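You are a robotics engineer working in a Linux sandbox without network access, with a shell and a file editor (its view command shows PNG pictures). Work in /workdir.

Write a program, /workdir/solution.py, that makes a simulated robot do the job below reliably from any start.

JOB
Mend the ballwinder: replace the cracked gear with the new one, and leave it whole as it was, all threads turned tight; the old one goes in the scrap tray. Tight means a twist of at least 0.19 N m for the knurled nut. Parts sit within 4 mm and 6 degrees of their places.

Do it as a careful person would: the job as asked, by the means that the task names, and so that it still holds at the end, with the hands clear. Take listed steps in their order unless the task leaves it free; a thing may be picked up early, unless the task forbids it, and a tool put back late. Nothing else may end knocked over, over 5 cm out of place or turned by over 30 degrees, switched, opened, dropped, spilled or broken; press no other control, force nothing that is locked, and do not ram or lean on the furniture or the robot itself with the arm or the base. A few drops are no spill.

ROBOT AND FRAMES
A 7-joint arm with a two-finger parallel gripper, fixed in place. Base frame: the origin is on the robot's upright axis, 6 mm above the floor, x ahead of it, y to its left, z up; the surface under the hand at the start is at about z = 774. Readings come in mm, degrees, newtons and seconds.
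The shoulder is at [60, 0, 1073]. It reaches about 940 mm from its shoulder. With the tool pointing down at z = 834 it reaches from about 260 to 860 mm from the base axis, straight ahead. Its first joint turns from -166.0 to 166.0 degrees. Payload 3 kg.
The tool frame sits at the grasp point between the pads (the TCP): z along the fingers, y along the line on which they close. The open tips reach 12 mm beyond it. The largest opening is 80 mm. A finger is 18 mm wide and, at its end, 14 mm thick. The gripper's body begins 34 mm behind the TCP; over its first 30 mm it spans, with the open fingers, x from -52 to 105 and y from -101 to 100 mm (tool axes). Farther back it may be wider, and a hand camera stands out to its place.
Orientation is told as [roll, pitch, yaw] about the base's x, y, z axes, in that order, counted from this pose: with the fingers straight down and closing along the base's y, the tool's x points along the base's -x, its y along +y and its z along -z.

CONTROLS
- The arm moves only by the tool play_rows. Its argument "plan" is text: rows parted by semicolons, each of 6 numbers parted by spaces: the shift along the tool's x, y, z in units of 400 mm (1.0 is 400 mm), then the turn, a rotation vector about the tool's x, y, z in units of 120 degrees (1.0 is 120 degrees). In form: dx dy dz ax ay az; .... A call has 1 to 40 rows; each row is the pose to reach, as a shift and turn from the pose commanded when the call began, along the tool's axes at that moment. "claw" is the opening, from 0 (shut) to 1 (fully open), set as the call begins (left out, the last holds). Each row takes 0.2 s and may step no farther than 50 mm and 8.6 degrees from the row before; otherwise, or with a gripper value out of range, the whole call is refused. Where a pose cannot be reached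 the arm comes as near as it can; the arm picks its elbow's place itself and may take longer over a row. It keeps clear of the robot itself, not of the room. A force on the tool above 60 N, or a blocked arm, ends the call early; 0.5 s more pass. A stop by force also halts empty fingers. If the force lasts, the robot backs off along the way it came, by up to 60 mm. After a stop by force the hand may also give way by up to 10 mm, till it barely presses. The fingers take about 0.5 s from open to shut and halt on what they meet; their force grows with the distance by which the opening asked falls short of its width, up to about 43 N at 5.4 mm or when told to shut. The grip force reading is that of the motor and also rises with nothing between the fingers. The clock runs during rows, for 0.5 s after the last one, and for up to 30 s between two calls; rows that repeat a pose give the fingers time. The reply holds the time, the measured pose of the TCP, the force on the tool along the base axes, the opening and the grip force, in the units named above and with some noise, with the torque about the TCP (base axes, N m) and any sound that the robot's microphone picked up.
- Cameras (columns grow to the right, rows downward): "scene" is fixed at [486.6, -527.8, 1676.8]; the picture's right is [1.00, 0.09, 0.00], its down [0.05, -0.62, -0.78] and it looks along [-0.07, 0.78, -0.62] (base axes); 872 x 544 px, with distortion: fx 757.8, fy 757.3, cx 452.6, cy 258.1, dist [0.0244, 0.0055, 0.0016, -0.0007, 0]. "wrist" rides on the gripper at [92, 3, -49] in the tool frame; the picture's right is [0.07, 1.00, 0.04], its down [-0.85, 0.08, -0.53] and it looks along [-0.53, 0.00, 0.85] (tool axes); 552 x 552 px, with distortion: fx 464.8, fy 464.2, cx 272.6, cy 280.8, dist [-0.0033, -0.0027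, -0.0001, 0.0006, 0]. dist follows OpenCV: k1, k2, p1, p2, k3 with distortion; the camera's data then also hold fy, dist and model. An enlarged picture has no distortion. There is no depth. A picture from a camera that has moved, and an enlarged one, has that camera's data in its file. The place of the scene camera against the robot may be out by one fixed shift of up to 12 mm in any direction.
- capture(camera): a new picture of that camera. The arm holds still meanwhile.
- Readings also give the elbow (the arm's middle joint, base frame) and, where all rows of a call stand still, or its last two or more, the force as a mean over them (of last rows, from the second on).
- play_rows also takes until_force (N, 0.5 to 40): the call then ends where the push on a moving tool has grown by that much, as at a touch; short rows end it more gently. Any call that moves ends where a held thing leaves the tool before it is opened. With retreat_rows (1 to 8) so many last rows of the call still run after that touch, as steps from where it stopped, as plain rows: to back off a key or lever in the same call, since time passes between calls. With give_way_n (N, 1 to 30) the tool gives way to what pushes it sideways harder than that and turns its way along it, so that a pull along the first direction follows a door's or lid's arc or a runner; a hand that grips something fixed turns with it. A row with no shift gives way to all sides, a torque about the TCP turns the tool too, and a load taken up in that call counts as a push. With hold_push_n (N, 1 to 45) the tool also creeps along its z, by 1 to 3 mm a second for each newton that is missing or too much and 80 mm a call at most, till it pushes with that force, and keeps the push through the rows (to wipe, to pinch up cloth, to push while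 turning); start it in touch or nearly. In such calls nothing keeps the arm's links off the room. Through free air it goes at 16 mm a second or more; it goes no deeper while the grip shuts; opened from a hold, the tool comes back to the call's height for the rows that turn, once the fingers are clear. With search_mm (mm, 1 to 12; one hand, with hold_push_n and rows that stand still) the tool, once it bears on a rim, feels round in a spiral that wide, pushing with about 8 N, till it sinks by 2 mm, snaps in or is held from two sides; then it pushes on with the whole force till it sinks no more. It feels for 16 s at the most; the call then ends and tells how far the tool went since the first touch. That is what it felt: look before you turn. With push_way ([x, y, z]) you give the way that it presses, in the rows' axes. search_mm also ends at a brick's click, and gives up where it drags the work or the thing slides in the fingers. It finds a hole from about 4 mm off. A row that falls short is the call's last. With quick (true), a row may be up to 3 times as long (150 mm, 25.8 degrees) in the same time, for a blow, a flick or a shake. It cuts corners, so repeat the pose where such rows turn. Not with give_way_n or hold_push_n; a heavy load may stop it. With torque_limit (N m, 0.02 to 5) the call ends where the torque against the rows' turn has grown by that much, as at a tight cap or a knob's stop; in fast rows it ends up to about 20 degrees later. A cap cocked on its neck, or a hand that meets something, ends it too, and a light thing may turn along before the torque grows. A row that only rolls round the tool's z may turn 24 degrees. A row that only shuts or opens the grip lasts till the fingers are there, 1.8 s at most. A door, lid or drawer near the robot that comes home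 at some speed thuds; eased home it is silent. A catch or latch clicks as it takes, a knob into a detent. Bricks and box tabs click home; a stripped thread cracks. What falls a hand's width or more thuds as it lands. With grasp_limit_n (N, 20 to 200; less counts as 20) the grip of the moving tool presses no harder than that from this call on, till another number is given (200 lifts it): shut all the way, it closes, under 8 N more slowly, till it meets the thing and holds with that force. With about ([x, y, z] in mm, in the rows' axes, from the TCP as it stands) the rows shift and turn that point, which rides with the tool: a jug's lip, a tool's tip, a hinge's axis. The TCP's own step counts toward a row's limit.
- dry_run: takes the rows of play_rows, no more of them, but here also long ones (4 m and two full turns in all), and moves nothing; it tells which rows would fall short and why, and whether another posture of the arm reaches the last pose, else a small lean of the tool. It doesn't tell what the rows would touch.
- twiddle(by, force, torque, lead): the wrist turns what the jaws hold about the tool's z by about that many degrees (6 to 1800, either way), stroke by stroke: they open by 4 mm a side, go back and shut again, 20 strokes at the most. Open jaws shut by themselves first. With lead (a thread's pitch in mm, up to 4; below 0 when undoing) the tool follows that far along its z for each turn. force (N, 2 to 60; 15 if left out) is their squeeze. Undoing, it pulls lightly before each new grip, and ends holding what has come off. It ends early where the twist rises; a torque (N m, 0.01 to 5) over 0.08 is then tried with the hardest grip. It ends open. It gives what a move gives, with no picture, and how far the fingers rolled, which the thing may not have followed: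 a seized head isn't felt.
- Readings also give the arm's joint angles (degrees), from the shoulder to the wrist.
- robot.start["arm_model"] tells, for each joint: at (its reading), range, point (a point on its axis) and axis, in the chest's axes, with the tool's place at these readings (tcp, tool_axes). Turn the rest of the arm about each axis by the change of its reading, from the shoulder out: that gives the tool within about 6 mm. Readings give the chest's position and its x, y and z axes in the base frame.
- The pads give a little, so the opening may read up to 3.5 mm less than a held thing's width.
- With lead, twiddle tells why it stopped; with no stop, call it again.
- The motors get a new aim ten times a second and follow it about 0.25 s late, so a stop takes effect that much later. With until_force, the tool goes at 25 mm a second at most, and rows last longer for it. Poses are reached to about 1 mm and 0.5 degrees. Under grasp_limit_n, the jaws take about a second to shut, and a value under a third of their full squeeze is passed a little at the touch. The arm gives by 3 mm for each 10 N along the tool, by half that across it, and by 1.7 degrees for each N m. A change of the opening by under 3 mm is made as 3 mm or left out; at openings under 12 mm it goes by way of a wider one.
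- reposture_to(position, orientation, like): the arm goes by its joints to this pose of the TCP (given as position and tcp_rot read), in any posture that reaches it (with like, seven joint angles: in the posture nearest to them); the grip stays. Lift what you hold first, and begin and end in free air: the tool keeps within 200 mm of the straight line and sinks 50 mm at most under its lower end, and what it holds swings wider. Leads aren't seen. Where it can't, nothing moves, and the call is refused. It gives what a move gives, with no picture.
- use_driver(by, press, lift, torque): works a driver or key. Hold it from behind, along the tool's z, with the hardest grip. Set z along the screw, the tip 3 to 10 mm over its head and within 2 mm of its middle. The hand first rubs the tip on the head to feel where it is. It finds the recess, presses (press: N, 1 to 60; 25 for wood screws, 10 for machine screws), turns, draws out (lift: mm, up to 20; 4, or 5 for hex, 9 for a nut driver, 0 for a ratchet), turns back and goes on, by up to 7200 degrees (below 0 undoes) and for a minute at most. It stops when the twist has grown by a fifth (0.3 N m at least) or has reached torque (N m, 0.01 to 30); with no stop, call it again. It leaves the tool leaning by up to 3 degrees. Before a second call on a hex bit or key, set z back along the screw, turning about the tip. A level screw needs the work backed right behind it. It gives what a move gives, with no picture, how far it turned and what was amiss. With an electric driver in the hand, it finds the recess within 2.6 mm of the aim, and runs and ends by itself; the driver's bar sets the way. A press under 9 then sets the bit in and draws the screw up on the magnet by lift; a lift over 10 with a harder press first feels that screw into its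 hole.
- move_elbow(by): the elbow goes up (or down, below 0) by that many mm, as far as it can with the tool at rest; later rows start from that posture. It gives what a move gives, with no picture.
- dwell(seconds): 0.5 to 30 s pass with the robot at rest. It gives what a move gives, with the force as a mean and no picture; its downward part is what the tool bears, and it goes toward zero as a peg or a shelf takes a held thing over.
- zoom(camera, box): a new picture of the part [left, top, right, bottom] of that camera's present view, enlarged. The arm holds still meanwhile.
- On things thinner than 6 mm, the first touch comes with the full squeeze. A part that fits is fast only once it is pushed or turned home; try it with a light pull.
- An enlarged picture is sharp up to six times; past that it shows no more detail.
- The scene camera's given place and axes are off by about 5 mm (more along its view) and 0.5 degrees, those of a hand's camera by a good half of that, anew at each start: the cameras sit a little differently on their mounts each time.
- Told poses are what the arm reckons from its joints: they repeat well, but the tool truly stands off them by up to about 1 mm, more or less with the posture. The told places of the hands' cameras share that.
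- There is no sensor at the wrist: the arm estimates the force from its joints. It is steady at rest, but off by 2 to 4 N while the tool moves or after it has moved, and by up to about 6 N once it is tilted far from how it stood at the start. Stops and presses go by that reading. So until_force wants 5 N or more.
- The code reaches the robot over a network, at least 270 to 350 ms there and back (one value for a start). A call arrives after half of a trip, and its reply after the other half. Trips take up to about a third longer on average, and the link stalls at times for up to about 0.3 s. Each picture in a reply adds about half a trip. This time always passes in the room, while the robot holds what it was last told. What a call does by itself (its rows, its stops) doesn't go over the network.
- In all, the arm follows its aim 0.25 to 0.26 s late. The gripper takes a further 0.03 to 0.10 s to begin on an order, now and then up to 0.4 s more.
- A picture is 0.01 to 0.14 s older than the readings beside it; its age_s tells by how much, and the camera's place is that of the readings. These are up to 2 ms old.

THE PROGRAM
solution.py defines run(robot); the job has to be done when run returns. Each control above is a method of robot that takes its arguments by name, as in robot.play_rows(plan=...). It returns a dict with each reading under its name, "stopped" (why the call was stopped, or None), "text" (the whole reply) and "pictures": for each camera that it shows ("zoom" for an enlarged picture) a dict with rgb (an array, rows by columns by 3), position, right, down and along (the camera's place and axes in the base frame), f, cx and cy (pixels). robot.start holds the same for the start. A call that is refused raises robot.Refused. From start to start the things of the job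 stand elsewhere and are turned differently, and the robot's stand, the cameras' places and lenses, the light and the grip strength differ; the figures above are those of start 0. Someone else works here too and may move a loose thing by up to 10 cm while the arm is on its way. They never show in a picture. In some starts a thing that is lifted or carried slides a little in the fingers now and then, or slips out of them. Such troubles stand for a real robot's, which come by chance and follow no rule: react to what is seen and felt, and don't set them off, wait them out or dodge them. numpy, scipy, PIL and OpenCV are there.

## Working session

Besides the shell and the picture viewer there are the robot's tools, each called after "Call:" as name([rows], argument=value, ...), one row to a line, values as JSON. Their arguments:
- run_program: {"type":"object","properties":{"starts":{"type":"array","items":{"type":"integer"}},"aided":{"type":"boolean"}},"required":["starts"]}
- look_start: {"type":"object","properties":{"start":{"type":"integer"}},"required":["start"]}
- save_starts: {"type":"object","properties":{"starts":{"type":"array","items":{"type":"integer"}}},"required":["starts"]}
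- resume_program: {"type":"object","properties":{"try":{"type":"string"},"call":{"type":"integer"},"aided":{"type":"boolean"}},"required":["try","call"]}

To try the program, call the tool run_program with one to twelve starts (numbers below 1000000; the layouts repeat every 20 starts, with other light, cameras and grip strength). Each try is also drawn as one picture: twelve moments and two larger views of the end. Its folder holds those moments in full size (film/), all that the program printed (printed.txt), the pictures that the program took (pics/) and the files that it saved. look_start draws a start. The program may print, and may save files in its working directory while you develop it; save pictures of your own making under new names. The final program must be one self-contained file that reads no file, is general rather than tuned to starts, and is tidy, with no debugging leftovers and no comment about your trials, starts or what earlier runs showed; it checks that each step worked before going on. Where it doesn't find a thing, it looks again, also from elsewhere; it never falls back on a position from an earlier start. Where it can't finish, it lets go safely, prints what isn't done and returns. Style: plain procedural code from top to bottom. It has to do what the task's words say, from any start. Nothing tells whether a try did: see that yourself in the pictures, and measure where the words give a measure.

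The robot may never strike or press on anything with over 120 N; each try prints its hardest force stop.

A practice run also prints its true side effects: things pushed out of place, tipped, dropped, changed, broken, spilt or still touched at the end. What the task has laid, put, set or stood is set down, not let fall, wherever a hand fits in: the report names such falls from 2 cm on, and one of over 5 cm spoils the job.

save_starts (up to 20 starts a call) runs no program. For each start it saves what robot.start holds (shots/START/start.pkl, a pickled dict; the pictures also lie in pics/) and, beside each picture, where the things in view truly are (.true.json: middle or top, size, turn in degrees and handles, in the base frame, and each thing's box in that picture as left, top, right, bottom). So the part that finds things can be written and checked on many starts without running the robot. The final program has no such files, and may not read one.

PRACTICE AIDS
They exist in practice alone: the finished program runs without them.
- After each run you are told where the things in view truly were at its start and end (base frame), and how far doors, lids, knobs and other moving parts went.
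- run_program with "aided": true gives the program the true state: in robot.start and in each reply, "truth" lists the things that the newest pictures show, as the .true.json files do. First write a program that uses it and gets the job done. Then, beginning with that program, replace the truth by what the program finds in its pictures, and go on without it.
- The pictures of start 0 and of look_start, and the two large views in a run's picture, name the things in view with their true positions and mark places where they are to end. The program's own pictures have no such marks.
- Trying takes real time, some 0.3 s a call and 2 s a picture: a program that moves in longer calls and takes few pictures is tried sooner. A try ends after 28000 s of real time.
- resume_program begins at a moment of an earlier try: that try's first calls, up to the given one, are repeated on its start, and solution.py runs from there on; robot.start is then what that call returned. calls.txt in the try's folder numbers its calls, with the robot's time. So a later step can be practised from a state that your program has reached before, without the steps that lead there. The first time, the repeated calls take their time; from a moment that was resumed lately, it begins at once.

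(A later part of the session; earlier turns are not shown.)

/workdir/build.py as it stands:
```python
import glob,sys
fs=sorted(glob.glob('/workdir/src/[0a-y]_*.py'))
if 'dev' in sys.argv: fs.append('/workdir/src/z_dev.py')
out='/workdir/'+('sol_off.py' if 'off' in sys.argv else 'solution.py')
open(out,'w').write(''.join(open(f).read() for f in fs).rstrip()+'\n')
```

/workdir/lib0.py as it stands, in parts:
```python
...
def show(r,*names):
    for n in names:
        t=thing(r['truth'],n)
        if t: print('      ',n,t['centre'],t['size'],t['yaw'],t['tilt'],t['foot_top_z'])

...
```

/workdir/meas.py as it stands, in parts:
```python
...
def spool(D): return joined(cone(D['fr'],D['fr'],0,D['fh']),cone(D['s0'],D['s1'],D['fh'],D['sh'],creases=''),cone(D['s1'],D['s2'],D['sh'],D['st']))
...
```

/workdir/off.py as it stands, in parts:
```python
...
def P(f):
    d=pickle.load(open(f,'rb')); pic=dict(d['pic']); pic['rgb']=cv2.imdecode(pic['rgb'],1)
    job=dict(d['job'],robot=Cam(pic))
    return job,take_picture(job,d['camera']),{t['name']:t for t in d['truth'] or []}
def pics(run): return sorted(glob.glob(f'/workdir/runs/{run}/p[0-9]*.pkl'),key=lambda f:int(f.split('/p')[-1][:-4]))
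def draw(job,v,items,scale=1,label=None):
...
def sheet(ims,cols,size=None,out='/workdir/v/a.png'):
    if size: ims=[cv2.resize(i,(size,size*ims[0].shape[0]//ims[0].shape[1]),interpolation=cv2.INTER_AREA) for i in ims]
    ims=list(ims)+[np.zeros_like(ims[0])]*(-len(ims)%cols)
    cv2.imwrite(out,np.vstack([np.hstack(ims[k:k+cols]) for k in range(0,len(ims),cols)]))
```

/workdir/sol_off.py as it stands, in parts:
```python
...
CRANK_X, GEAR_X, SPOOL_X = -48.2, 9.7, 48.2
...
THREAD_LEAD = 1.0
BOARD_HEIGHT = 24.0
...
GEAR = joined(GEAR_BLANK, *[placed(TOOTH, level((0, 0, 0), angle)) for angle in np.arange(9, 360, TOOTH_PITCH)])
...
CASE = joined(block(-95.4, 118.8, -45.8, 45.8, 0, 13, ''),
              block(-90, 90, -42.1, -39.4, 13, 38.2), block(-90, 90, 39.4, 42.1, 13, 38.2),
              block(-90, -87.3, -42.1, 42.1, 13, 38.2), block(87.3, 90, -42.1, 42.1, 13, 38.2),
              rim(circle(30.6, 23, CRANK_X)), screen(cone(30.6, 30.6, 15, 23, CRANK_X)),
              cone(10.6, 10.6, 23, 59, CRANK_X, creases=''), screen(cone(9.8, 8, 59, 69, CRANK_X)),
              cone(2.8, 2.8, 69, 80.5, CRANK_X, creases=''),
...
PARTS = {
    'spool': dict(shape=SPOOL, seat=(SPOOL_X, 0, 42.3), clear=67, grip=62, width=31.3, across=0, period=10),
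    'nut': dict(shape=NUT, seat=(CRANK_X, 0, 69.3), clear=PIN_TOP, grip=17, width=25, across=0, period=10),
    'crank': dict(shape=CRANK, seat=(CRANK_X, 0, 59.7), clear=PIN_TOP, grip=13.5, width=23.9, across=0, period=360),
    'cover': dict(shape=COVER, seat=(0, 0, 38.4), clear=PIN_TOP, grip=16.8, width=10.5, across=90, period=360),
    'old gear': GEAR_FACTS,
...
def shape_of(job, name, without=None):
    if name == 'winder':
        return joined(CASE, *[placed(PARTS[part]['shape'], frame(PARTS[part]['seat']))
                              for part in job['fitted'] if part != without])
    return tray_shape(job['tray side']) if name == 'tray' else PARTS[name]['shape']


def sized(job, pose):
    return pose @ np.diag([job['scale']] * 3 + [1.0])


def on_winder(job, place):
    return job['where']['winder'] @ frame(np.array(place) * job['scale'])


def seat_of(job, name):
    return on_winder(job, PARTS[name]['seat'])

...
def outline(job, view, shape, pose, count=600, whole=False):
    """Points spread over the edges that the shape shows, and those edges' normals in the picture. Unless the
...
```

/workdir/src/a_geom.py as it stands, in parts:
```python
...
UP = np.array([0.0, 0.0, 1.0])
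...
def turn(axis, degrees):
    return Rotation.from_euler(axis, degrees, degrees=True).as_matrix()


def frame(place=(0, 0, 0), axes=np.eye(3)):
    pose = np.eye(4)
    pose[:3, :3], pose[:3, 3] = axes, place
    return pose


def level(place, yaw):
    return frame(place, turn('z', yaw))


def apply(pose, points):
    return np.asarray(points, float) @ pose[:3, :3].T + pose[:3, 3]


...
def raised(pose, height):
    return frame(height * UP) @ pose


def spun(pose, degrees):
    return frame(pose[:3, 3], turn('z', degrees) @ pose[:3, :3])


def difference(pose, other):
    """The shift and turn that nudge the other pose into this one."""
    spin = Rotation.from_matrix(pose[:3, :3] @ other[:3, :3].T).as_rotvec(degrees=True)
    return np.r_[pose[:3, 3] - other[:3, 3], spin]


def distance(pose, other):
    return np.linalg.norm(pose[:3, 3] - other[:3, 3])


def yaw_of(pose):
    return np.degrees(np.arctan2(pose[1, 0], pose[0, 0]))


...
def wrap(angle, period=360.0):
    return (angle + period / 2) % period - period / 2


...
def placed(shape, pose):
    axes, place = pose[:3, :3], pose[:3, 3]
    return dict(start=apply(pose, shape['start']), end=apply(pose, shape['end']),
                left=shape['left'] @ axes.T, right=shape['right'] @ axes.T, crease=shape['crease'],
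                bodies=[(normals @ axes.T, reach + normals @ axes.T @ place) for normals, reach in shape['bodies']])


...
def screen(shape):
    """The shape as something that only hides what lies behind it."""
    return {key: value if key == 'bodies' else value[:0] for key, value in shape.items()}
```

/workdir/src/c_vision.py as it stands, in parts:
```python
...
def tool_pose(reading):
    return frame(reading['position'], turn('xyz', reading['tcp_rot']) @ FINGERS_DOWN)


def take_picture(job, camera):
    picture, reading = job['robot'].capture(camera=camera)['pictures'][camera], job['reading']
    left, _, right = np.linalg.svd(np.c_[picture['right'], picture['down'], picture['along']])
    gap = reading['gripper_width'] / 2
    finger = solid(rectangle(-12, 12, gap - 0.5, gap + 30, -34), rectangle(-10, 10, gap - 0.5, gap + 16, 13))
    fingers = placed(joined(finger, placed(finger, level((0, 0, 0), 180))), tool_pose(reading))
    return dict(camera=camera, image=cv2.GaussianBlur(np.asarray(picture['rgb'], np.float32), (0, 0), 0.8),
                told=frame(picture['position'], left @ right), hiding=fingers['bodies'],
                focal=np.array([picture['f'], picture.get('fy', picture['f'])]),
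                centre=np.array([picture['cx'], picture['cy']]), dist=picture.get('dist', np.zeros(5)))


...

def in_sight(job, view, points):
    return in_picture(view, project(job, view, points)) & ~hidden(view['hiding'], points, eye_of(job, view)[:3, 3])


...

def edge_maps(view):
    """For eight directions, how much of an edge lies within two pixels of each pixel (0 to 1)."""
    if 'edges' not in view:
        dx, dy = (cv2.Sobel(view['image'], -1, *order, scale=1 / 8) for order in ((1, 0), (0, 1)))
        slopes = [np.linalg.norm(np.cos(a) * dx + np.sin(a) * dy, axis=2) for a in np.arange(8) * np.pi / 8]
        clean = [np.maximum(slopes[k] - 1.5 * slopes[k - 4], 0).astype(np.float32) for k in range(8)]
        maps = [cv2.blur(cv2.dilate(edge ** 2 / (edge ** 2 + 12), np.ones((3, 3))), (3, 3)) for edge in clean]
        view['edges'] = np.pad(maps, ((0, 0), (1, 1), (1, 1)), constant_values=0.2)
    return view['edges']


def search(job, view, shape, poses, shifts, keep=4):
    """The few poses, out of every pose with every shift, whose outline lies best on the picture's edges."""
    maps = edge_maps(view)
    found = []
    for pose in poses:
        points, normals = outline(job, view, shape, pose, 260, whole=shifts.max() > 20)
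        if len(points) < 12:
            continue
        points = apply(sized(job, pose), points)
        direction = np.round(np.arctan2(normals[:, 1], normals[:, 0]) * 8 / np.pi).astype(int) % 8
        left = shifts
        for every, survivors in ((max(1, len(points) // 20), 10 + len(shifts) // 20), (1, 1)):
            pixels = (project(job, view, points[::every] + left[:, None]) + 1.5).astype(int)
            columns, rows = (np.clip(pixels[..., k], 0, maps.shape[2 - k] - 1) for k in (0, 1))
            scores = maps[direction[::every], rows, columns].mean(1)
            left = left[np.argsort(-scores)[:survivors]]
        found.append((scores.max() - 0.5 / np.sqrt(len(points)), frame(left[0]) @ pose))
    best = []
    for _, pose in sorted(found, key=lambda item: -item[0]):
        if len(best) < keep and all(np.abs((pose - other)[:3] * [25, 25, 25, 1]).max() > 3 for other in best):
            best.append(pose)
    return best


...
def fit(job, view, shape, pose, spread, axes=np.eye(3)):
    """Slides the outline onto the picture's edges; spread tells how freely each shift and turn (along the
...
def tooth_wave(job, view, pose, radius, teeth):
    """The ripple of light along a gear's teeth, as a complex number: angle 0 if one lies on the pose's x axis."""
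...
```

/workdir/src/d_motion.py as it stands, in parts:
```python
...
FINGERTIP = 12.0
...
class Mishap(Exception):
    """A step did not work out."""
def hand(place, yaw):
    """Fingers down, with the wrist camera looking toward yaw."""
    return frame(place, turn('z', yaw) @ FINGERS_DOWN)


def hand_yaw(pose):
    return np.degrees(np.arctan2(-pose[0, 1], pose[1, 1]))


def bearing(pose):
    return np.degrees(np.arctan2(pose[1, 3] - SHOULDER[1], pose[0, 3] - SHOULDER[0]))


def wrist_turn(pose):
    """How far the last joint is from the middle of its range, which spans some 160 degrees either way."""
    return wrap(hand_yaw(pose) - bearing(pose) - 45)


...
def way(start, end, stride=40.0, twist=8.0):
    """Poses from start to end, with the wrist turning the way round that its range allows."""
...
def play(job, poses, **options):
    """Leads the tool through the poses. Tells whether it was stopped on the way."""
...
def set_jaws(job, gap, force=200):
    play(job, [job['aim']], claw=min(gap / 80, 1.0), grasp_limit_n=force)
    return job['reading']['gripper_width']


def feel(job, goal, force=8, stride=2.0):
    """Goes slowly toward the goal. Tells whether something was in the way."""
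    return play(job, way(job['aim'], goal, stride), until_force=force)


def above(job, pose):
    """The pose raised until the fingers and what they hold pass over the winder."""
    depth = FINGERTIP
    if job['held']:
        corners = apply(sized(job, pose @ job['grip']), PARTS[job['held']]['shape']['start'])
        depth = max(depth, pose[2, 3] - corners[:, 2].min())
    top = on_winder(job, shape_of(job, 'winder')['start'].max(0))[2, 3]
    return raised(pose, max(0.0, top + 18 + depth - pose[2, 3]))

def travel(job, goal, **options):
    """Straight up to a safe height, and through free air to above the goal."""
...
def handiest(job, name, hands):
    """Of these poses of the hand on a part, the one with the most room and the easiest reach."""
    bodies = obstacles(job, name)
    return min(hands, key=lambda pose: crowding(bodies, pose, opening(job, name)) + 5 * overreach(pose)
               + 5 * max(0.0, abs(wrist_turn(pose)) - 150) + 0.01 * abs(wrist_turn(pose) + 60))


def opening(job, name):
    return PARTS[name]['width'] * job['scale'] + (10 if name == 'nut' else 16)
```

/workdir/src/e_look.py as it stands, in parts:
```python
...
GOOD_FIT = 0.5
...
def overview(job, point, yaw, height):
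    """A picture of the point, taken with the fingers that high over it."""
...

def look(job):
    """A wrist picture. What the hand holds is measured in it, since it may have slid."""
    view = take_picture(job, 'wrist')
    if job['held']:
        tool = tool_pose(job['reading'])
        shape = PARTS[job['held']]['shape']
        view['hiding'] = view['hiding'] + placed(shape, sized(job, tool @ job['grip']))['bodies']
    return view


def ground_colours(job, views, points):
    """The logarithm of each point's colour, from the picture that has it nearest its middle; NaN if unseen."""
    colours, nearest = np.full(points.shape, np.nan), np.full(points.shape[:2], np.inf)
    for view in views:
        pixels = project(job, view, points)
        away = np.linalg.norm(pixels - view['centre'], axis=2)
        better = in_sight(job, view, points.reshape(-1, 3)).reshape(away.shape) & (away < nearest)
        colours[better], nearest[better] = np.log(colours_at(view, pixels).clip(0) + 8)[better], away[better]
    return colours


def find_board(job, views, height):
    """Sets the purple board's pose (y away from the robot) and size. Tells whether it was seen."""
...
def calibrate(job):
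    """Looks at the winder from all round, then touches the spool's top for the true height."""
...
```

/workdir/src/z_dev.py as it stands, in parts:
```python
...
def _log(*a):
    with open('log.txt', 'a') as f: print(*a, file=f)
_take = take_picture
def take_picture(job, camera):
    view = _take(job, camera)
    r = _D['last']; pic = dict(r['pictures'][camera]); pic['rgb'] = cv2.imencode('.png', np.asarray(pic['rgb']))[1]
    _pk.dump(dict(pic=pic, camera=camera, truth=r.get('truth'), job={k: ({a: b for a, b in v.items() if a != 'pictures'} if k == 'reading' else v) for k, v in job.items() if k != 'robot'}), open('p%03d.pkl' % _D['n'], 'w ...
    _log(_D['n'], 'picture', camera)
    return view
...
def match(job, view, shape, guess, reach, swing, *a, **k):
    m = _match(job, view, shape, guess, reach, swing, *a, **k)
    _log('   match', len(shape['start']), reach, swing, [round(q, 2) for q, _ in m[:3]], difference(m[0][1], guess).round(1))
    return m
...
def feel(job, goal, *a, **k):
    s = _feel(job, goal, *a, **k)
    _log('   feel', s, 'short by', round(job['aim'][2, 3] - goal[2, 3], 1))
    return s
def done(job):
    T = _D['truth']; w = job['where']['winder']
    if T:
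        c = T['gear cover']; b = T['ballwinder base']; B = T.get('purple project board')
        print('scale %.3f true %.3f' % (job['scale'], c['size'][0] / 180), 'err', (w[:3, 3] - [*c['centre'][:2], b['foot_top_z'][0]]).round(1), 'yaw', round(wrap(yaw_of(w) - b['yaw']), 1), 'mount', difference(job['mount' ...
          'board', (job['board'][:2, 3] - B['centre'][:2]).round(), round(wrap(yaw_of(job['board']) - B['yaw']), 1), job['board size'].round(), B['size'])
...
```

```bash
cd /workdir && python3 - <<'EOF'
p='src/c_vision.py'; s=open(p).read()
a=s.index('def edge_maps'); b=s.index('def search')
s=s[:a]+s[b:]
s=s.replace('''def take_picture(job, camera):''','''def edge_maps(image):
    """For eight directions, how much of an edge lies within two pixels of each pixel (0 to 1)."""
    dx, dy = (cv2.Sobel(image, -1, *order, scale=1 / 8) for order in ((1, 0), (0, 1)))
    slopes = [np.linalg.norm(np.cos(a) * dx + np.sin(a) * dy, axis=2) for a in np.arange(8) * np.pi / 8]
    clean = [np.maximum(slopes[k] - 1.5 * slopes[k - 4], 0).astype(np.float32) for k in range(8)]
    maps = [cv2.blur(cv2.dilate(edge ** 2 / (edge ** 2 + 12), np.ones((3, 3))), (3, 3)) for edge in clean]
    return np.pad(maps, ((0, 0), (1, 1), (1, 1)), constant_values=0.2)


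def take_picture(job, camera):''')
s=s.replace('''    return dict(camera=camera, image=cv2.GaussianBlur(np.asarray(picture['rgb'], np.float32), (0, 0), 0.8),
''','''    image = cv2.GaussianBlur(np.asarray(picture['rgb'], np.float32), (0, 0), 0.8)
    return dict(camera=camera, image=image, edges=edge_maps(image),
''')
s=s.replace("maps = edge_maps(view)","maps = view['edges']")
s=s.replace('''def in_sight(''','''def behind(job, view, shape, pose):
    """The same picture, knowing that this shape hides a part of it."""
    return dict(view, hiding=view['hiding'] + placed(screen(shape), sized(job, pose))['bodies'])


def in_sight(''')
open(p,'w').write(s)
p='src/a_geom.py'; s=open(p).read()
s=s.replace('''    axes, place = pose[:3, :3], pose[:3, 3]
''','''    scale = np.linalg.norm(pose[:3, 0])
    axes, place = pose[:3, :3] / scale, pose[:3, 3]
''').replace("bodies=[(normals @ axes.T, reach + normals @ axes.T @ place) for normals, reach in shape['bodies']])","bodies=[(normals @ axes.T, scale * reach + normals @ axes.T @ place)\n                        for normals, reach in shape['bodies']])")
open(p,'w').write(s)
p='src/d_motion.py'; s=open(p).read()
s=s.replace('''def feel(job, goal, force=8, stride=2.0):
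    """Goes slowly toward the goal. Tells whether something was in the way."""
    return play(job, way(job['aim'], goal, stride), until_force=force)
''','''def feel(job, goal, force=8, stride=2.0):
    """Goes slowly toward the goal. Tells whether something was in the way."""
    return play(job, way(job['aim'], goal, stride), until_force=force)


def lower(job, goal, slow, beyond):
    """Comes straight down on the goal, gently for the last slow mm, and goes on until it touches or is beyond
    mm lower. Gives the height left over the goal."""
    top = raised(goal, job['aim'][2, 3] - goal[2, 3])
    near = raised(goal, min(slow, top[2, 3] - goal[2, 3]))
    play(job, way(job['aim'], top, 5) + way(top, near, 5) + way(near, raised(goal, -beyond), 2), until_force=8)
    return job['aim'][2, 3] - goal[2, 3]
''')
s=s.replace("+ 0.01 * abs(wrist_turn(pose) + 60))","+ 0.02 * abs(wrist_turn(pose) - wrist_turn(job['aim'])))")
open(p,'w').write(s)

p='src/e_look.py'; s=open(p).read()
a=s.index('def look(job)'); b=s.index('def ground_colours')
s=s[:a]+'''def look(job):
    """A wrist picture. What the hand holds is measured in it, since it may have slid."""
    view = take_picture(job, 'wrist')
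    if job['held']:
        tool = tool_pose(job['reading'])
        view = behind(job, view, PARTS[job['held']]['shape'], tool @ job['grip'])
    return view


'''+s[b:]
s+='''

def plan_parking(job, views):
    """Chooses places for the parts on bare table in front of the board."""
    front = -job['board size'][1] / 2
    x, y = np.meshgrid(np.arange(-350, 351, 5.0), front - np.arange(20, 300, 5.0), indexing='ij')
    points = apply(job['board'], np.stack([x, y, 0 * x - BOARD_HEIGHT], 2))
    colours = ground_colours(job, views, points)
    unlike = colours - np.nanmedian(colours[30:-30, :30], axis=(0, 1))
    bare = (np.ptp(unlike, axis=2) < 0.4) & (abs(unlike.mean(2)) < 0.8)
    for name, wished, (left, right, depth) in (('cover', 0, (100, 100, 55)), ('spool', 190, (45, 45, 45)),
                                               ('crank', -130, (70, 25, 30)), ('nut', -235, (35, 35, 35))):
        window = np.ones(((left + right) // 5 + 1, 2 * depth // 5 + 1))
        share = cv2.filter2D(bare * 1.0, -1, window / window.size, anchor=(depth // 5, left // 5),
                             borderType=cv2.BORDER_CONSTANT)
        best = np.unravel_index(np.argmin(np.hypot(x - wished, 2 * (y - front + 90)) - 1000 * share), x.shape)
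        job['parking'][name] = level(points[best], yaw_of(job['board']))
        bare &= (x < x[best] - left) | (x > x[best] + right) | (abs(y - y[best]) > depth)


def sightings_of(job, view, name, reach):
    """Where the picture may show a thing, within reach of where it was last known; the likeliest first."""
    guess = job['where'][name]
    if name != 'winder':
        view = behind(job, view, shape_of(job, 'winder', name), job['where']['winder'])
    swing = 0 if name in PARTS and PARTS[name]['period'] < 90 else 4 if reach < 20 else 45 if name == 'tray' else 180
    found = match(job, view, shape_of(job, name), guess, reach, swing)
    if 'gear' in name:
        waves = [tooth_wave(job, view, pose, 23.3, 20) for _, pose in found]
        found = [(quality * min(1.0, abs(wave) / 0.06), spun(pose, np.degrees(np.angle(-wave)) / 20))
                 for (quality, pose), wave in zip(found, waves)]
    others = [pose for other, pose in job['where'].items() if 'gear' in name and 'gear' in other and other != name]
    return sorted([item for item in found if item[0] > GOOD_FIT and all(distance(item[1], pose) > 15 for pose in others)],
                  key=lambda item: -item[0])


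def seek(job, name, views, ruled_out=()):
    """Searches these pictures for a thing, and then new ones from several sides."""
    last = job['where'][name]
    sides = [(0, 0, 0), (0, 0, 110), (130, 0, -60), (-130, 0, 60), (0, -130, 170), (0, 130, 0), (300, 0, 0), (-300, 0, 0)]
    for number in range(len(views) + len(sides)):
        x, y, yaw = sides[number - len(views)]
        point = np.r_[last[:2, 3] + job['board'][:2, :2] @ (x, y), job['board'][2, 3]]
        view = views[number] if number < len(views) else overview(job, point, bearing(last) + yaw, 220)
        found = []
        for job['tray side'] in np.arange(72, 96, 2) / job['scale'] if name == 'tray' else [job['tray side']]:
            found += [(quality, job['tray side'], pose) for quality, pose in sightings_of(job, view, name, 250)
                      if all(distance(pose, other) > 10 for other in ruled_out)]
        if found:
            _, job['tray side'], job['where'][name] = max(found, key=lambda item: item[0])
            return
    raise Mishap(f'the {name} was not found')


def approach(job, name, hand_pose, **options):
    """Hovers over the hand's pose at a thing, until a picture from there shows that thing in place."""
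    ruled_out = []
    for _ in range(8):
        before = job['where'][name]
        travel(job, hand_pose(), **options)
        view = look(job)
        found = sightings_of(job, view, name, 12)
        if found:
            job['where'][name] = found[0][1]
            if distance(before, found[0][1]) < 8:
                return view
        else:
            seek(job, name, [view], ruled_out)
            ruled_out.append(job['where'][name])
    raise Mishap(f'the {name} could not be made out')


def survey(job):
    views = calibrate(job)
    job['board'][2, 3] = job['where']['winder'][2, 3]
    ends = [overview(job, apply(job['board'], (x, -60, 0)), yaw_of(job['board']) + 90, 360) for x in (-180, 180)]
    find_board(job, views + ends, job['board'][2, 3])
    plan_parking(job, views + ends)
    for name, x, pictures in (('tray', -180, ends), ('new gear', 180, ends[::-1])):
        job['where'][name] = job['board'] @ frame((x, 0, 0))
        seek(job, name, pictures)
'''
open(p,'w').write(s)
EOF
cat > src/f_handle.py <<'EOF'


# ---------------------------------------------------------------- the nut

MOST_TURNS = 12


def rolls(pose, degrees, twist=23.9):
    count = int(np.ceil(abs(degrees) / twist))
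    return [pose] + [spun(pose, degrees * (step + 1) / count) for step in range(count)]


def unscrew(job):
    """Turns the gripped nut off in strokes, pulling lightly, and ends holding it."""
    start, stroke = job['aim'], 165
    play(job, [raised(start, -3)] + rolls(raised(start, -3), 40, 8))
    loosened = 40
    for _ in range(MOST_TURNS * 360 // stroke):
        start = raised(start, stroke / 360 * THREAD_LEAD)
        end = spun(start, stroke)
        play(job, [job['aim']] * 3 + rolls(raised(spun(start, loosened), 1), stroke - loosened)
             + [raised(end, 2)] * 2, claw=0.0)
        if job['reading']['gripper_width'] < 0.7 * PARTS['nut']['width']:
            raise Mishap('the fingers lost the nut')
        if job['reading']['position'][2] > end[2, 3] + 1.2 and not feel(job, raised(end, 8), force=5, stride=0.8):
            return
        play(job, way(job['aim'], end) + [end] + rolls(end, -stroke), claw=opening(job, 'nut') / 80)
        loosened = 0
    raise Mishap('the nut does not come off')


def nut_swing(job):
    """The hand's first yaw for a stroke on the nut and the stroke's length, keeping it clear of the spool."""
    seat = seat_of(job, 'nut')
    first = yaw_of(seat) + 48
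    return first, float(np.clip(wrist_turn(hand(seat[:3, 3], first)) + 155, 35, 94))


def screw_on(job):
    """Runs the nut down with a light grip, then tightens it in small steps. The torque reading drifts, so the
    twist is taken as what it drops by when the fingers let go."""
    first, swing = nut_swing(job)
    start, twists, turned = hand(job['aim'][:3, 3], first), [0.0], 0.0
    while turned < MOST_TURNS * 360 and sum(twist > SNUG for twist in twists) < 20:
        snug = twists[-1] > SNUG
        rows = [start] * 4 + rolls(raised(start, -3 if snug else -1.7), -6 if snug else -swing, 12)
        play(job, rows, claw=0.0, grasp_limit_n=200 if snug else 20, torque_limit=0.55 if snug else 0.25)
        job['held'], loaded = None, job['reading']
        if loaded['gripper_width'] < 0.7 * PARTS['nut']['width']:
            raise Mishap('the fingers lost the nut')
        set_jaws(job, opening(job, 'nut'))
        twists.append(loaded['ft_torque'][2] - job['reading']['ft_torque'][2])
        if min(twists[-2:]) > TIGHT:
            return
        stroke = wrap(first - hand_yaw(job['aim']))
        start, turned = raised(start, -stroke / 360 * THREAD_LEAD), turned + stroke
        play(job, rolls(spun(start, -stroke), stroke))
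    raise Mishap('the nut does not come tight')


# ---------------------------------------------------------------- taking and placing

def usual_grip(job, name):
    """A part's pose in the tool frame."""
    height = (PARTS[name]['grip'] - FINGERTIP) * job['scale'] + FINGERTIP
    return np.linalg.inv(hand(height * UP, PARTS[name]['across']))


def hand_on(job, name, pose, grip):
    """The handiest pose of the hand that has the part at this pose, or at one that is as good."""
    turns = np.arange(0, 360, PARTS[name]['period'])
    return handiest(job, name, [spun(pose, angle) @ np.linalg.inv(grip) for angle in turns])


def pose_on_winder(job, view, name):
    """How well a part is seen at its seat, and its pose there. Without the nut, the crank droops."""
    seat, shape = seat_of(job, name), PARTS[name]['shape']
    view = behind(job, view, shape_of(job, 'winder', name), job['where']['winder'])
    droops = range(0, 25, 4) if name == 'crank' else [0]
    guesses = [seat @ frame((0, 0, 0.17 * droop), turn('y', -droop)) for droop in droops]
    spread = (0.5, 0.3, 0.5, 0.5, 2, 2) if name == 'crank' else (0.3, 0.3, 1, 0.3, 0.3, 0.3)
    pose, quality = max((fit(job, view, shape, guess, spread, seat[:3, :3]) for guess in guesses),
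                        key=lambda item: item[1])
    return quality, pose


def take(job, name):
    fitted, grip, gap = name in job['fitted'], usual_grip(job, name), opening(job, name)

    def hand_pose():
        pose = hand_on(job, name, seat_of(job, name) if fitted else job['where'][name], grip)
        return spun(pose, -90 - wrist_turn(pose)) if fitted and name == 'nut' else pose

    view = approach(job, 'winder' if fitted else name, hand_pose, claw=1.0)
    goal = hand_pose()
    if fitted and name == 'crank':
        pose = pose_on_winder(job, view, name)[1]
        job['crank turn'] = wrap(yaw_of(pose) - yaw_of(job['where']['winder']))
        goal = spun(goal, job['crank turn'])
        grip = np.linalg.inv(goal) @ pose
    set_jaws(job, gap)
    short = lower(job, goal, 10, 0)
    if short > 3:
        raise Mishap(f'the fingers were held up over the {name}')
    if abs(set_jaws(job, 0) - PARTS[name]['width'] * job['scale']) > 3:
        raise Mishap(f'the fingers did not close on the {name}')
    if fitted and name == 'nut':
        unscrew(job)
    job['held'], job['grip'] = name, grip
    if fitted:
        job['fitted'].remove(name)
        rise = (PARTS[name]['clear'] - PARTS[name]['seat'][2]) * job['scale'] + 5
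        if feel(job, raised(job['aim'], rise), stride=3):
            raise Mishap(f'the {name} is stuck')


def let_go(job):
    name, job['held'] = job['held'], None
    job['where'][name] = tool_pose(job['reading']) @ job['grip']
    set_jaws(job, opening(job, name))
    feel(job, raised(job['aim'], 30), stride=5)
    travel(job, job['aim'])


def park(job, name):
    travel(job, hand_on(job, name, job['parking'][name], job['grip']))
    look(job)
    short = lower(job, hand_on(job, name, job['parking'][name], job['grip']), 10, 12)
    if abs(short) > 10:
        raise Mishap(f'the {name} did not meet the table where it should')
    let_go(job)
    job['where'][name] = level(job['where'][name][:3, 3], yaw_of(job['where'][name]))
    sightings_of(job, look(job), name, 12)


def scrap(job, name):
    def hand_pose():
        return hand_on(job, name, raised(job['where']['tray'], 3), job['grip'])

    approach(job, 'tray', hand_pose)
    if abs(lower(job, hand_pose(), 22, 8)) > 7:
        raise Mishap('the old gear did not meet the floor of the tray')
    let_go(job)
    sightings_of(job, look(job), name, 12)


def mount(job, name):
    def hand_pose(yaw=0.0):
        pose = hand_on(job, name, spun(seat_of(job, name), yaw), job['grip'])
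        if name == 'nut':
            pose = spun(pose @ job['grip'], nut_swing(job)[0] - hand_yaw(pose)) @ np.linalg.inv(job['grip'])
        return pose

    view = approach(job, 'winder', hand_pose)
    yaw = job['crank turn'] if name == 'crank' else 0.0
    if name == 'new gear':
        view = behind(job, view, CASE, job['where']['winder'])
        wave = sum(tooth_wave(job, view, on_winder(job, (x, 0, 15.1)), radius, teeth)
                   for x, radius, teeth in ((CRANK_X, 33, 28), (SPOOL_X, 13.7, 12)))
        yaw = -np.degrees(np.angle(wave)) / 20
    depth = (PARTS[name]['clear'] - PARTS[name]['seat'][2]) * job['scale']
    short = lower(job, hand_pose(yaw), depth + 5, 5)
    if short > (9.5 if name == 'nut' else 2.5):
        raise Mishap(f'the {name} does not go onto its seat')
    if name == 'crank':
        play(job, way(job['aim'], spun(job['aim'], -yaw)))
    if name == 'nut':
        screw_on(job)
        job['held'] = name
    job['fitted'].append(name)
    let_go(job)
    view = approach(job, 'winder', lambda: job['aim'], claw=1.0)
    pose_on_winder(job, view, name)
EOF
sed -i 's/^MOST_TURNS = 12/MOST_TURNS = 12\nSNUG, TIGHT = 0.12, 0.28  # N m; TIGHT leaves room over the 0.19 asked for the error of the reading/' src/f_handle.py
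cat > src/g_run.py <<'EOF'


# ---------------------------------------------------------------- the job

STEPS = [(park, 'spool'), (park, 'nut'), (park, 'crank'), (park, 'cover'), (scrap, 'old gear'),
         (mount, 'new gear'), (mount, 'cover'), (mount, 'spool'), (mount, 'crank'), (mount, 'nut')]


def run(robot):
    job = {'robot': robot, 'reading': robot.start, 'aim': tool_pose(robot.start), 'mount': np.eye(4), 'scale': 1.0,
           'where': {}, 'parking': {}, 'fitted': ['old gear', 'cover', 'spool', 'crank', 'nut'], 'held': None,
           'lost': set(), 'tray side': 80.0}
    try:
        survey(job)
        done(job)
        for place, name in STEPS:
            take(job, name)
            place(job, name)
    except Mishap as mishap:
        print('Not done:', mishap)
        travel(job, job['aim'])
        look(job)
    travel(job, raised(job['aim'], 100))
    look(job)
EOF
cat >> src/z_dev.py <<'EOF'
def _wrap(fname, show=None):
    f = globals()[fname]
    def g(job, *a, **k):
        if not show: _log('>>', fname, *[x for x in a if isinstance(x, str)])
        r = f(job, *a, **k)
        if show: _log('   ' + fname, *[x for x in a if isinstance(x, str)], show(job, r, *a))
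        return r
    g.__name__ = fname
    globals()[fname] = g
for _n in ('take', 'park', 'scrap', 'mount', 'seek', 'unscrew', 'screw_on'): _wrap(_n)
_wrap('lower', lambda job, r, *a: round(r, 1))
_wrap('pose_on_winder', lambda job, r, view, name: (round(r[0], 2), difference(np.linalg.inv(seat_of(job, name)) @ r[1], np.eye(4)).round(1)))
STEPS = [(globals()[s[0].__name__],) + tuple(s[1:]) for s in STEPS]
np.set_printoptions(suppress=True, linewidth=200, legacy='1.25')
EOF
python3 build.py dev && python3 -c "import solution"
```

```text
(no output)
```

Call:
run_program(starts=[0,1], aided=true)

```text
start 0: the program ran to its end; ended at 418 s after 180 calls; force stops 0; side effects: none; picture: runs/014_start0/film.png
truly, at the start (base frame, mm): ballwinder base middle [538.0, 400.0, 839.0], turned -52.0 degrees; large gear middle [501.0, 448.0, 841.0], turned -52.0 degrees; new gear middle [640.0, 238.0, 809.0], turned 65.0 degrees; gear cover middle [531.0, 410.0, 845.0], turned -52.0 degrees; winding spool middle [560.0, 372.0, 880.0], turned -52.0 degrees; crank middle [487.0, 466.0, 876.0], turned 128.0 degrees; knurled nut middle [501.0, 448.0, 876.0], turned -52.0 degrees; scrap top [451.0, 605.0, 802.0], turned 164.0 degrees; small orange t-shirt middle [125.0, 610.0, 806.0], its own corners (two of the hem, then the upper outer ends) [[185.0, 559.0, 776.0], [127.0, 603.0, 776.0], [158.0, 715.0, 775.0], [111.0, 517.0, 775.0]], the middle of its top edge [80.0, 685.0, 779.0], 20% lying open; button blank middle [60.0, 711.0, 778.0], turned -56.0 degrees; button blank middle [20.0, 754.0, 778.0], turned -41.0 degrees
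truly, at the end (base frame, mm): ballwinder base middle [538.0, 400.0, 839.0], turned -52.0 degrees; large gear middle [501.0, 447.0, 841.0], turned -51.0 degrees; gear cover middle [531.0, 409.0, 845.0], turned -52.0 degrees; winding spool middle [562.0, 371.0, 880.0], turned -51.0 degrees; crank middle [299.0, 401.0, 792.0], turned 130.0 degrees; knurled nut middle [186.0, 394.0, 783.0], turned -67.0 degrees; cracked gear middle [450.0, 605.0, 813.0], turned -33.0 degrees; scrap top [451.0, 606.0, 802.0], turned 164.0 degrees; small orange t-shirt middle [125.0, 610.0, 806.0], its own corners (two of the hem, then the upper outer ends) [[185.0, 559.0, 776.0], [127.0, 603.0, 776.0], [158.0, 715.0, 775.0], [111.0, 517.0, 775.0]], the middle of its top edge [80.0, 685.0, 779.0], 20% lying open; scrap tray middle [451.0, 606.0, 808.0], turned 164.0 degrees; purple project board middle [570.0, 410.0, 786.0], turned -44.0 degrees
truly, parts that move: iron heat dial turns from 0 (shut) to 270 (open) degrees: 0 at the start, 0 to 0 on the way, 0 at the end; starch bottle trigger turns from 0 (shut) to 20 (open) degrees: -0 at the start, -0 to -0 on the way, -0 at the end
scale 0.998 true 1.000 err [-0.3 -0.   0. ] yaw 0.2 mount [ 1.6 -4.4 -0.1  0.2 -0.   0.1] board [-2. -0.] 0.3 [591. 230.] [590.0, 229.0, 24.0]
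Not done: the fingers did not close on the crank

start 1: the program ran to its end; ended at 408 s after 114 calls; force stops 0; side effects: none; picture: runs/014_start1/film.png
truly, at the start (base frame, mm): ballwinder base middle [491.0, 290.0, 852.0], turned -34.0 degrees; large gear middle [439.0, 325.0, 853.0], turned -34.0 degrees; new gear middle [577.0, 78.0, 821.0], turned 115.0 degrees; gear cover middle [481.0, 297.0, 857.0], turned -34.0 degrees; winding spool middle [522.0, 269.0, 894.0], turned -34.0 degrees; crank middle [420.0, 339.0, 890.0], turned 146.0 degrees; knurled nut middle [439.0, 325.0, 890.0], turned -34.0 degrees; scrap top [375.0, 484.0, 814.0], turned 130.0 degrees; purple project board middle [505.0, 253.0, 798.0], turned -49.0 degrees; scrap tray middle [375.0, 484.0, 820.0], turned 130.0 degrees
truly, at the end (base frame, mm): ballwinder base middle [491.0, 290.0, 852.0], turned -34.0 degrees; gear cover middle [481.0, 298.0, 857.0], turned -34.0 degrees; crank middle [418.0, 340.0, 888.0], turned 147.0 degrees; knurled nut middle [194.0, 303.0, 795.0], turned -25.0 degrees; scrap top [375.0, 485.0, 814.0], turned 130.0 degrees; small orange t-shirt middle [84.0, 498.0, 818.0], its own corners (two of the hem, then the upper outer ends) [[137.0, 438.0, 788.0], [86.0, 490.0, 788.0], [132.0, 597.0, 787.0], [58.0, 407.0, 787.0]], the middle of its top edge [51.0, 578.0, 791.0], 20% lying open; scrap tray middle [375.0, 485.0, 820.0], turned 130.0 degrees; iron heat dial middle [395.0, 660.0, 865.0], turned to 0.0 degrees (shut 0.0, open 270.0); iron middle [383.0, 651.0, 862.0], turned 38.0 degrees; button dish middle [137.0, 738.0, 800.0], turned -142.0 degrees
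truly, parts that move: starch bottle trigger turns from 0 (shut) to 20 (open) degrees: -0 at the start, -0 to -0 on the way, -0 at the end; iron heat dial turns from 0 (shut) to 270 (open) degrees: 0 at the start, 0 to 0 on the way, 0 at the end
scale 1.034 true 1.039 err [-0.3 -0.2  0.1] yaw -0.1 mount [ 2.6 -3.1  1.6  0.   0.3  0.1] board [-1. -1.] -0.4 [618. 229.] [616.0, 226.0, 24.0]
Not done: the winder was not found
```

```bash
cd /workdir && cat > lg.py <<'EOF'
import sys,re
# compact log view: lg.py run [from_call to_call] [-r for rows]
run=sys.argv[1]; a=int(sys.argv[2]) if len(sys.argv)>2 else 0; b=int(sys.argv[3]) if len(sys.argv)>3 else 9999
rows='-r' in sys.argv; n=0
out=''
for l in open(f'/workdir/runs/{run}/log.txt'):
    m=re.match(r'(\d+) (rows|picture)',l)
    if m: n=int(m[1])
    if not a<=n<=b: continue
    l=re.sub(r'\s+',' ',l).strip().replace('[ ','[').replace(' ]',']').replace("'",'').replace(',','').replace(' []','').replace(' {}','')
    if m and m[2]=='rows':
        if rows: out+='\n'+l[:230]
    elif m: out+=f' |p{n}'
    elif l.startswith('>>'): out+=f'\n{n} '+l
    else: out+='; '+l
print(out)
EOF
python3 lg.py 014_start0 22; python3 lg.py 014_start1 24 100; python3 lg.py 014_start0 174 180 -r
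```

```text
 |p23; match 1984 12 4 [0.69 0.29] [0.2 -0.4 0.1 0. 0. 0.1]; lower 0.0; feel False short by 0.0
27 >> park spool |p29; lower -0.9; feel False short by 0.0 |p34; match 324 12 0 [0.75] [0.5 0.3 0.9 0. 0. -1.7]
34 >> take nut |p36; match 1660 12 4 [0.67 0.26] [0.4 0.2 -0.2 0. 0. 0.]; lower 0.0
39 >> unscrew; feel False short by 0.0; feel False short by 0.0
85 >> park nut |p87; lower 0.7; feel False short by 0.0 |p92; match 360 12 0 [0.78] [-0. -0.1 -0.1 0. 0. 1.1]
92 >> take crank |p95; match 1300 12 4 [0.52 0.25] [-0.2 0.9 0.1 0. 0. 0.1]; pose_on_winder crank (0.67 array([1.4 -0.  1.2 -0.6 -9.1 0.5])); lower 0.0; feel False short by 0.0
99 >> park crank |p101; lower 0.7; feel False short by 0.0 |p106; match 244 12 4 [0.75 0.46] [0.1 -0.2 -0.2 0. 0. 0.3]
106 >> take cover |p108; match 1056 12 4 [0.66] [0.1 -0.5 -0.2 0. 0. -0.]; lower 0.0; feel False short by 0.0
112 >> park cover |p114; lower -0.9; feel False short by 0.0 |p119; match 96 12 4 [0.76] [0. -0.2 0.5 0. 0. 0.3]
119 >> take old gear |p121; match 960 12 4 [0.75] [0.2 -1. 0.2 0. 0. 0.]; lower 0.0; feel False short by 0.0
125 >> scrap old gear |p127; match 16 12 4 [0.72] [0.4 -1.2 -0.8 0. 0. 0.1]; lower 1.0; feel False short by 0.0 |p132; match 288 12 0 [0.69] [-0.7 -0.3 0.3 0. 0. -0.]
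132 >> take new gear |p134; match 288 12 0 [0.7] [0.6 -0.4 0.3 0. 0. -0.2]; lower 0.0
137 >> mount new gear |p139; match 672 12 4 [0.7] [-0.2 -0.3 0.2 0. 0. -0.]; lower 0.4; feel False short by 0.0 |p145; match 960 12 4 [0.74] [0.2 -0.1 -0.1 0. 0. 0.1]; pose_on_winder new gear (0.75 array([-0.1 -0.  0.6 0.1 -0.2 -0.]))
145 >> take cover |p147; match 96 12 4 [0.75] [0. -0.1 0.5 0. 0. 0.3]; lower 0.0
150 >> mount cover |p152; match 960 12 4 [0.6] [-0.1 0.2 0.2 0. 0. 0.1]; lower -0.8; feel False short by 0.0 |p158; match 1056 12 4 [0.77] [0.3 -0.1 -0.4 0. 0. -0.]; pose_on_winder cover (0.88 array([-0.  -0.  -0.1 0.1 -0.1 -0.]))
158 >> take spool |p160; match 324 12 0 [0.78] [0.1 0.4 1. 0. 0. -0.3]; lower 0.0
163 >> mount spool |p165; match 1056 12 4 [0.64 0.28] [-0.2 -0.2 -0.1 0. 0. 0.1]; lower 0.7; feel False short by 0.0 |p171; match 1380 12 4 [0.7] [0. 0.1 0.3 0. 0. 0.1]; pose_on_winder spool (0.77 array([0.1 0.2 0.1 0.  -0.  0.]))
171 >> take crank |p173; match 244 12 4 [0.67 0.41] [-0.1 -0.3 -0.1 0. 0. 0.2]; lower 0.0 |p178 |p180
; lower 0.0; feel False short by 0.0
26 >> park spool |p28; lower 0.8; feel False short by 0.0 |p33; match 324 12 0 [0.82] [-0. -0.2 -0.1 0. 0. -0.9]
33 >> take nut |p35; match 1660 12 4 [0.71 0.37] [-0.2 0.6 -0.1 0. 0. 0.]; lower 0.0
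38 >> unscrew; feel True short by -6.8; feel False short by 0.0; feel False short by 0.0
79 >> park nut |p81; lower 0.6; feel False short by 0.0 |p86; match 360 12 0 [0.77] [0.4 -0. 0.1 0. 0. 0.]
86 >> take crank |p89; match 1300 12 4 [0.48 0.23] [0.1 0.9 0.1 0. 0. 0.1]
89 >> seek winder; match 1300 250 180 [0.51 0.48 0.31] [0.1 0.9 0. -0. -0. -179.9] |p92; match 1300 12 4 [0.46 0.22] [0.6 -0.6 -0.4 0. 0. -0.1]
92 >> seek winder; match 1300 250 180 [0.65 0.46 0.4] [0.6 -0.6 -0.3 0. 0. 179.9] |p94; match 1300 250 180 [0.51 0.44 0.28] [-0.1 -0.5 0. 0. 0. 179.9] |p96; match 1300 250 180 [0.59 0.43 0.32] [0.6 -0.7 -0. 0. 0. 179.9] |p99; match 1300 250 180 [0.75 0.6 0.3] [0.1 -0.8 0.1 -0. -0. -179.9]

174 rows 1 {claw: 0.5 grasp_limit_n: 200.0} t 404.4 [242.4 438.1 949.9] [0.0 0.0 -43.7] F [-0.3 -0.9 1.7] Tz 0.05 w 40.0 [mean force: [-0.26 -0.82 1.55]]
175 rows 37 {until_force: 8.0} t 412.7 [241.9 438.0 789.2] [0.0 0.0 -43.3] F [0.1 -0.6 1.2] Tz -0.03 w 40.0; lower 0.0
176 rows 1 {claw: 0.0 grasp_limit_n: 200.0} t 413.9 [242.8 438.1 789.1] [0.0 0.0 -43.3] F [-1.2 -0.9 0.2] Tz -0.05 w 0.0 [mean force: [-0.79 -0.82 0.5]]
177 rows 5 t 415.7 [242.0 438.0 949.9] [0.0 0.0 -43.3] F [-0.2 -1.8 0.7] Tz -0.09 w 0.0 |p178
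179 rows 3 t 417.7 [242.9 438.0 1049.5] [0.0 0.0 -43.3] F [-0.9 -1.0 -0.1] Tz -0.1 w 0.0 |p180
```

View /workdir/runs/014_start0/film.png

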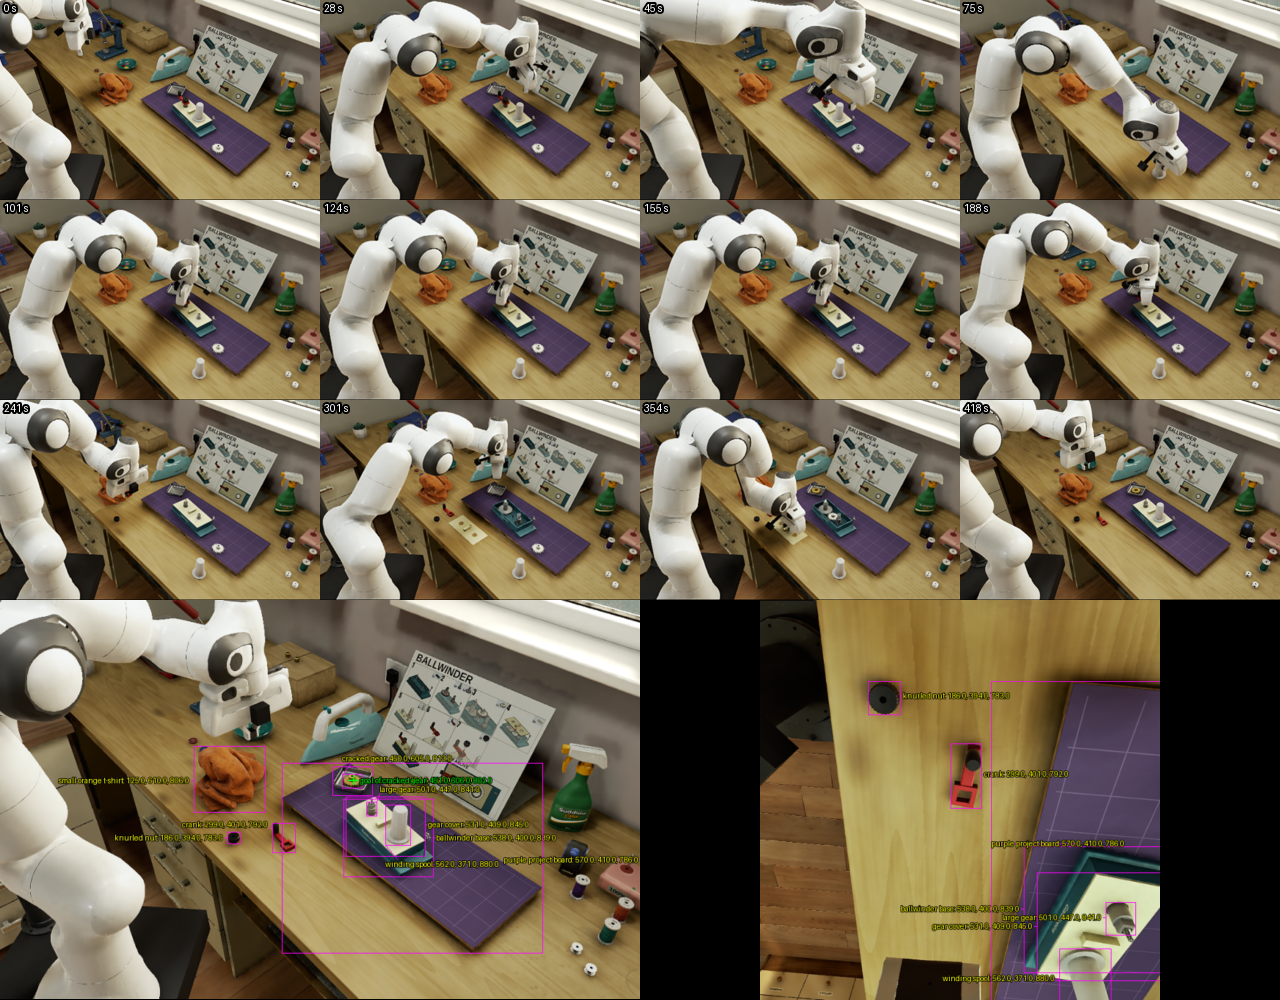

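```bash
cd /workdir && cat > t5.py <<'EOF'
from off import *
ims=[]
for r in sys.argv[1:]:
    for f in pics(r):
        job,v,T=P(f)
        if not job['held']: continue
        n=job['held']; tool=tool_pose(job['reading']); sh=GEAR if 'gear' in n else PARTS[n]['shape']
        g=tool@job['grip']
        p,q=fit(job,v,sh,g,(1,0.3,1,0.3,2,1),tool[:3,:3])
        print(f[-20:],n,round(q,2),len(outline(job,v,sh,p)[0]),difference(np.linalg.inv(tool)@p,job['grip']).round(1))
        ims.append(draw(job,v,[(sh,g)],label=n)[200:])
sheet(ims,4,450)
EOF
python3 t5.py 014_start0 014_start1
```

```text
/014_start0/p029.pkl spool 0.58 284 [-0.7  0.3  1.6  0.2 -1.5 -0.1]
/014_start0/p087.pkl nut 0.56 193 [-0.1 -0.2  1.1  0.   0.4 -0. ]
/014_start0/p101.pkl crank 0.61 386 [-0.1 -0.1  0.3  0.3  0.9 -0. ]
/014_start0/p114.pkl cover 0.4 234 [-0.2 -0.6 -0.1 -0.  -0.6  1. ]
/014_start0/p127.pkl old gear 0.51 169 [ 0.3 -0.4 -0.4 -0.2 -0.2 -0.2]
/014_start0/p139.pkl new gear 0.61 174 [ 0.5 -0.7  0.3 -0.2  0.2 -0.2]
/014_start0/p152.pkl cover 0.62 239 [ 0.4  0.2 -0.5  0.2 -0.5  0.1]
/014_start0/p165.pkl spool 0.87 282 [ 0.6  0.2  0.3  0.   0.  -0.2]
/014_start1/p028.pkl spool 0.9 275 [-0.2  0.4 -0.6  0.   0.1  0.1]
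/014_start1/p081.pkl nut 0.65 198 [ 0.2 -0.2  0.8  0.1  0.7  0.1]
```

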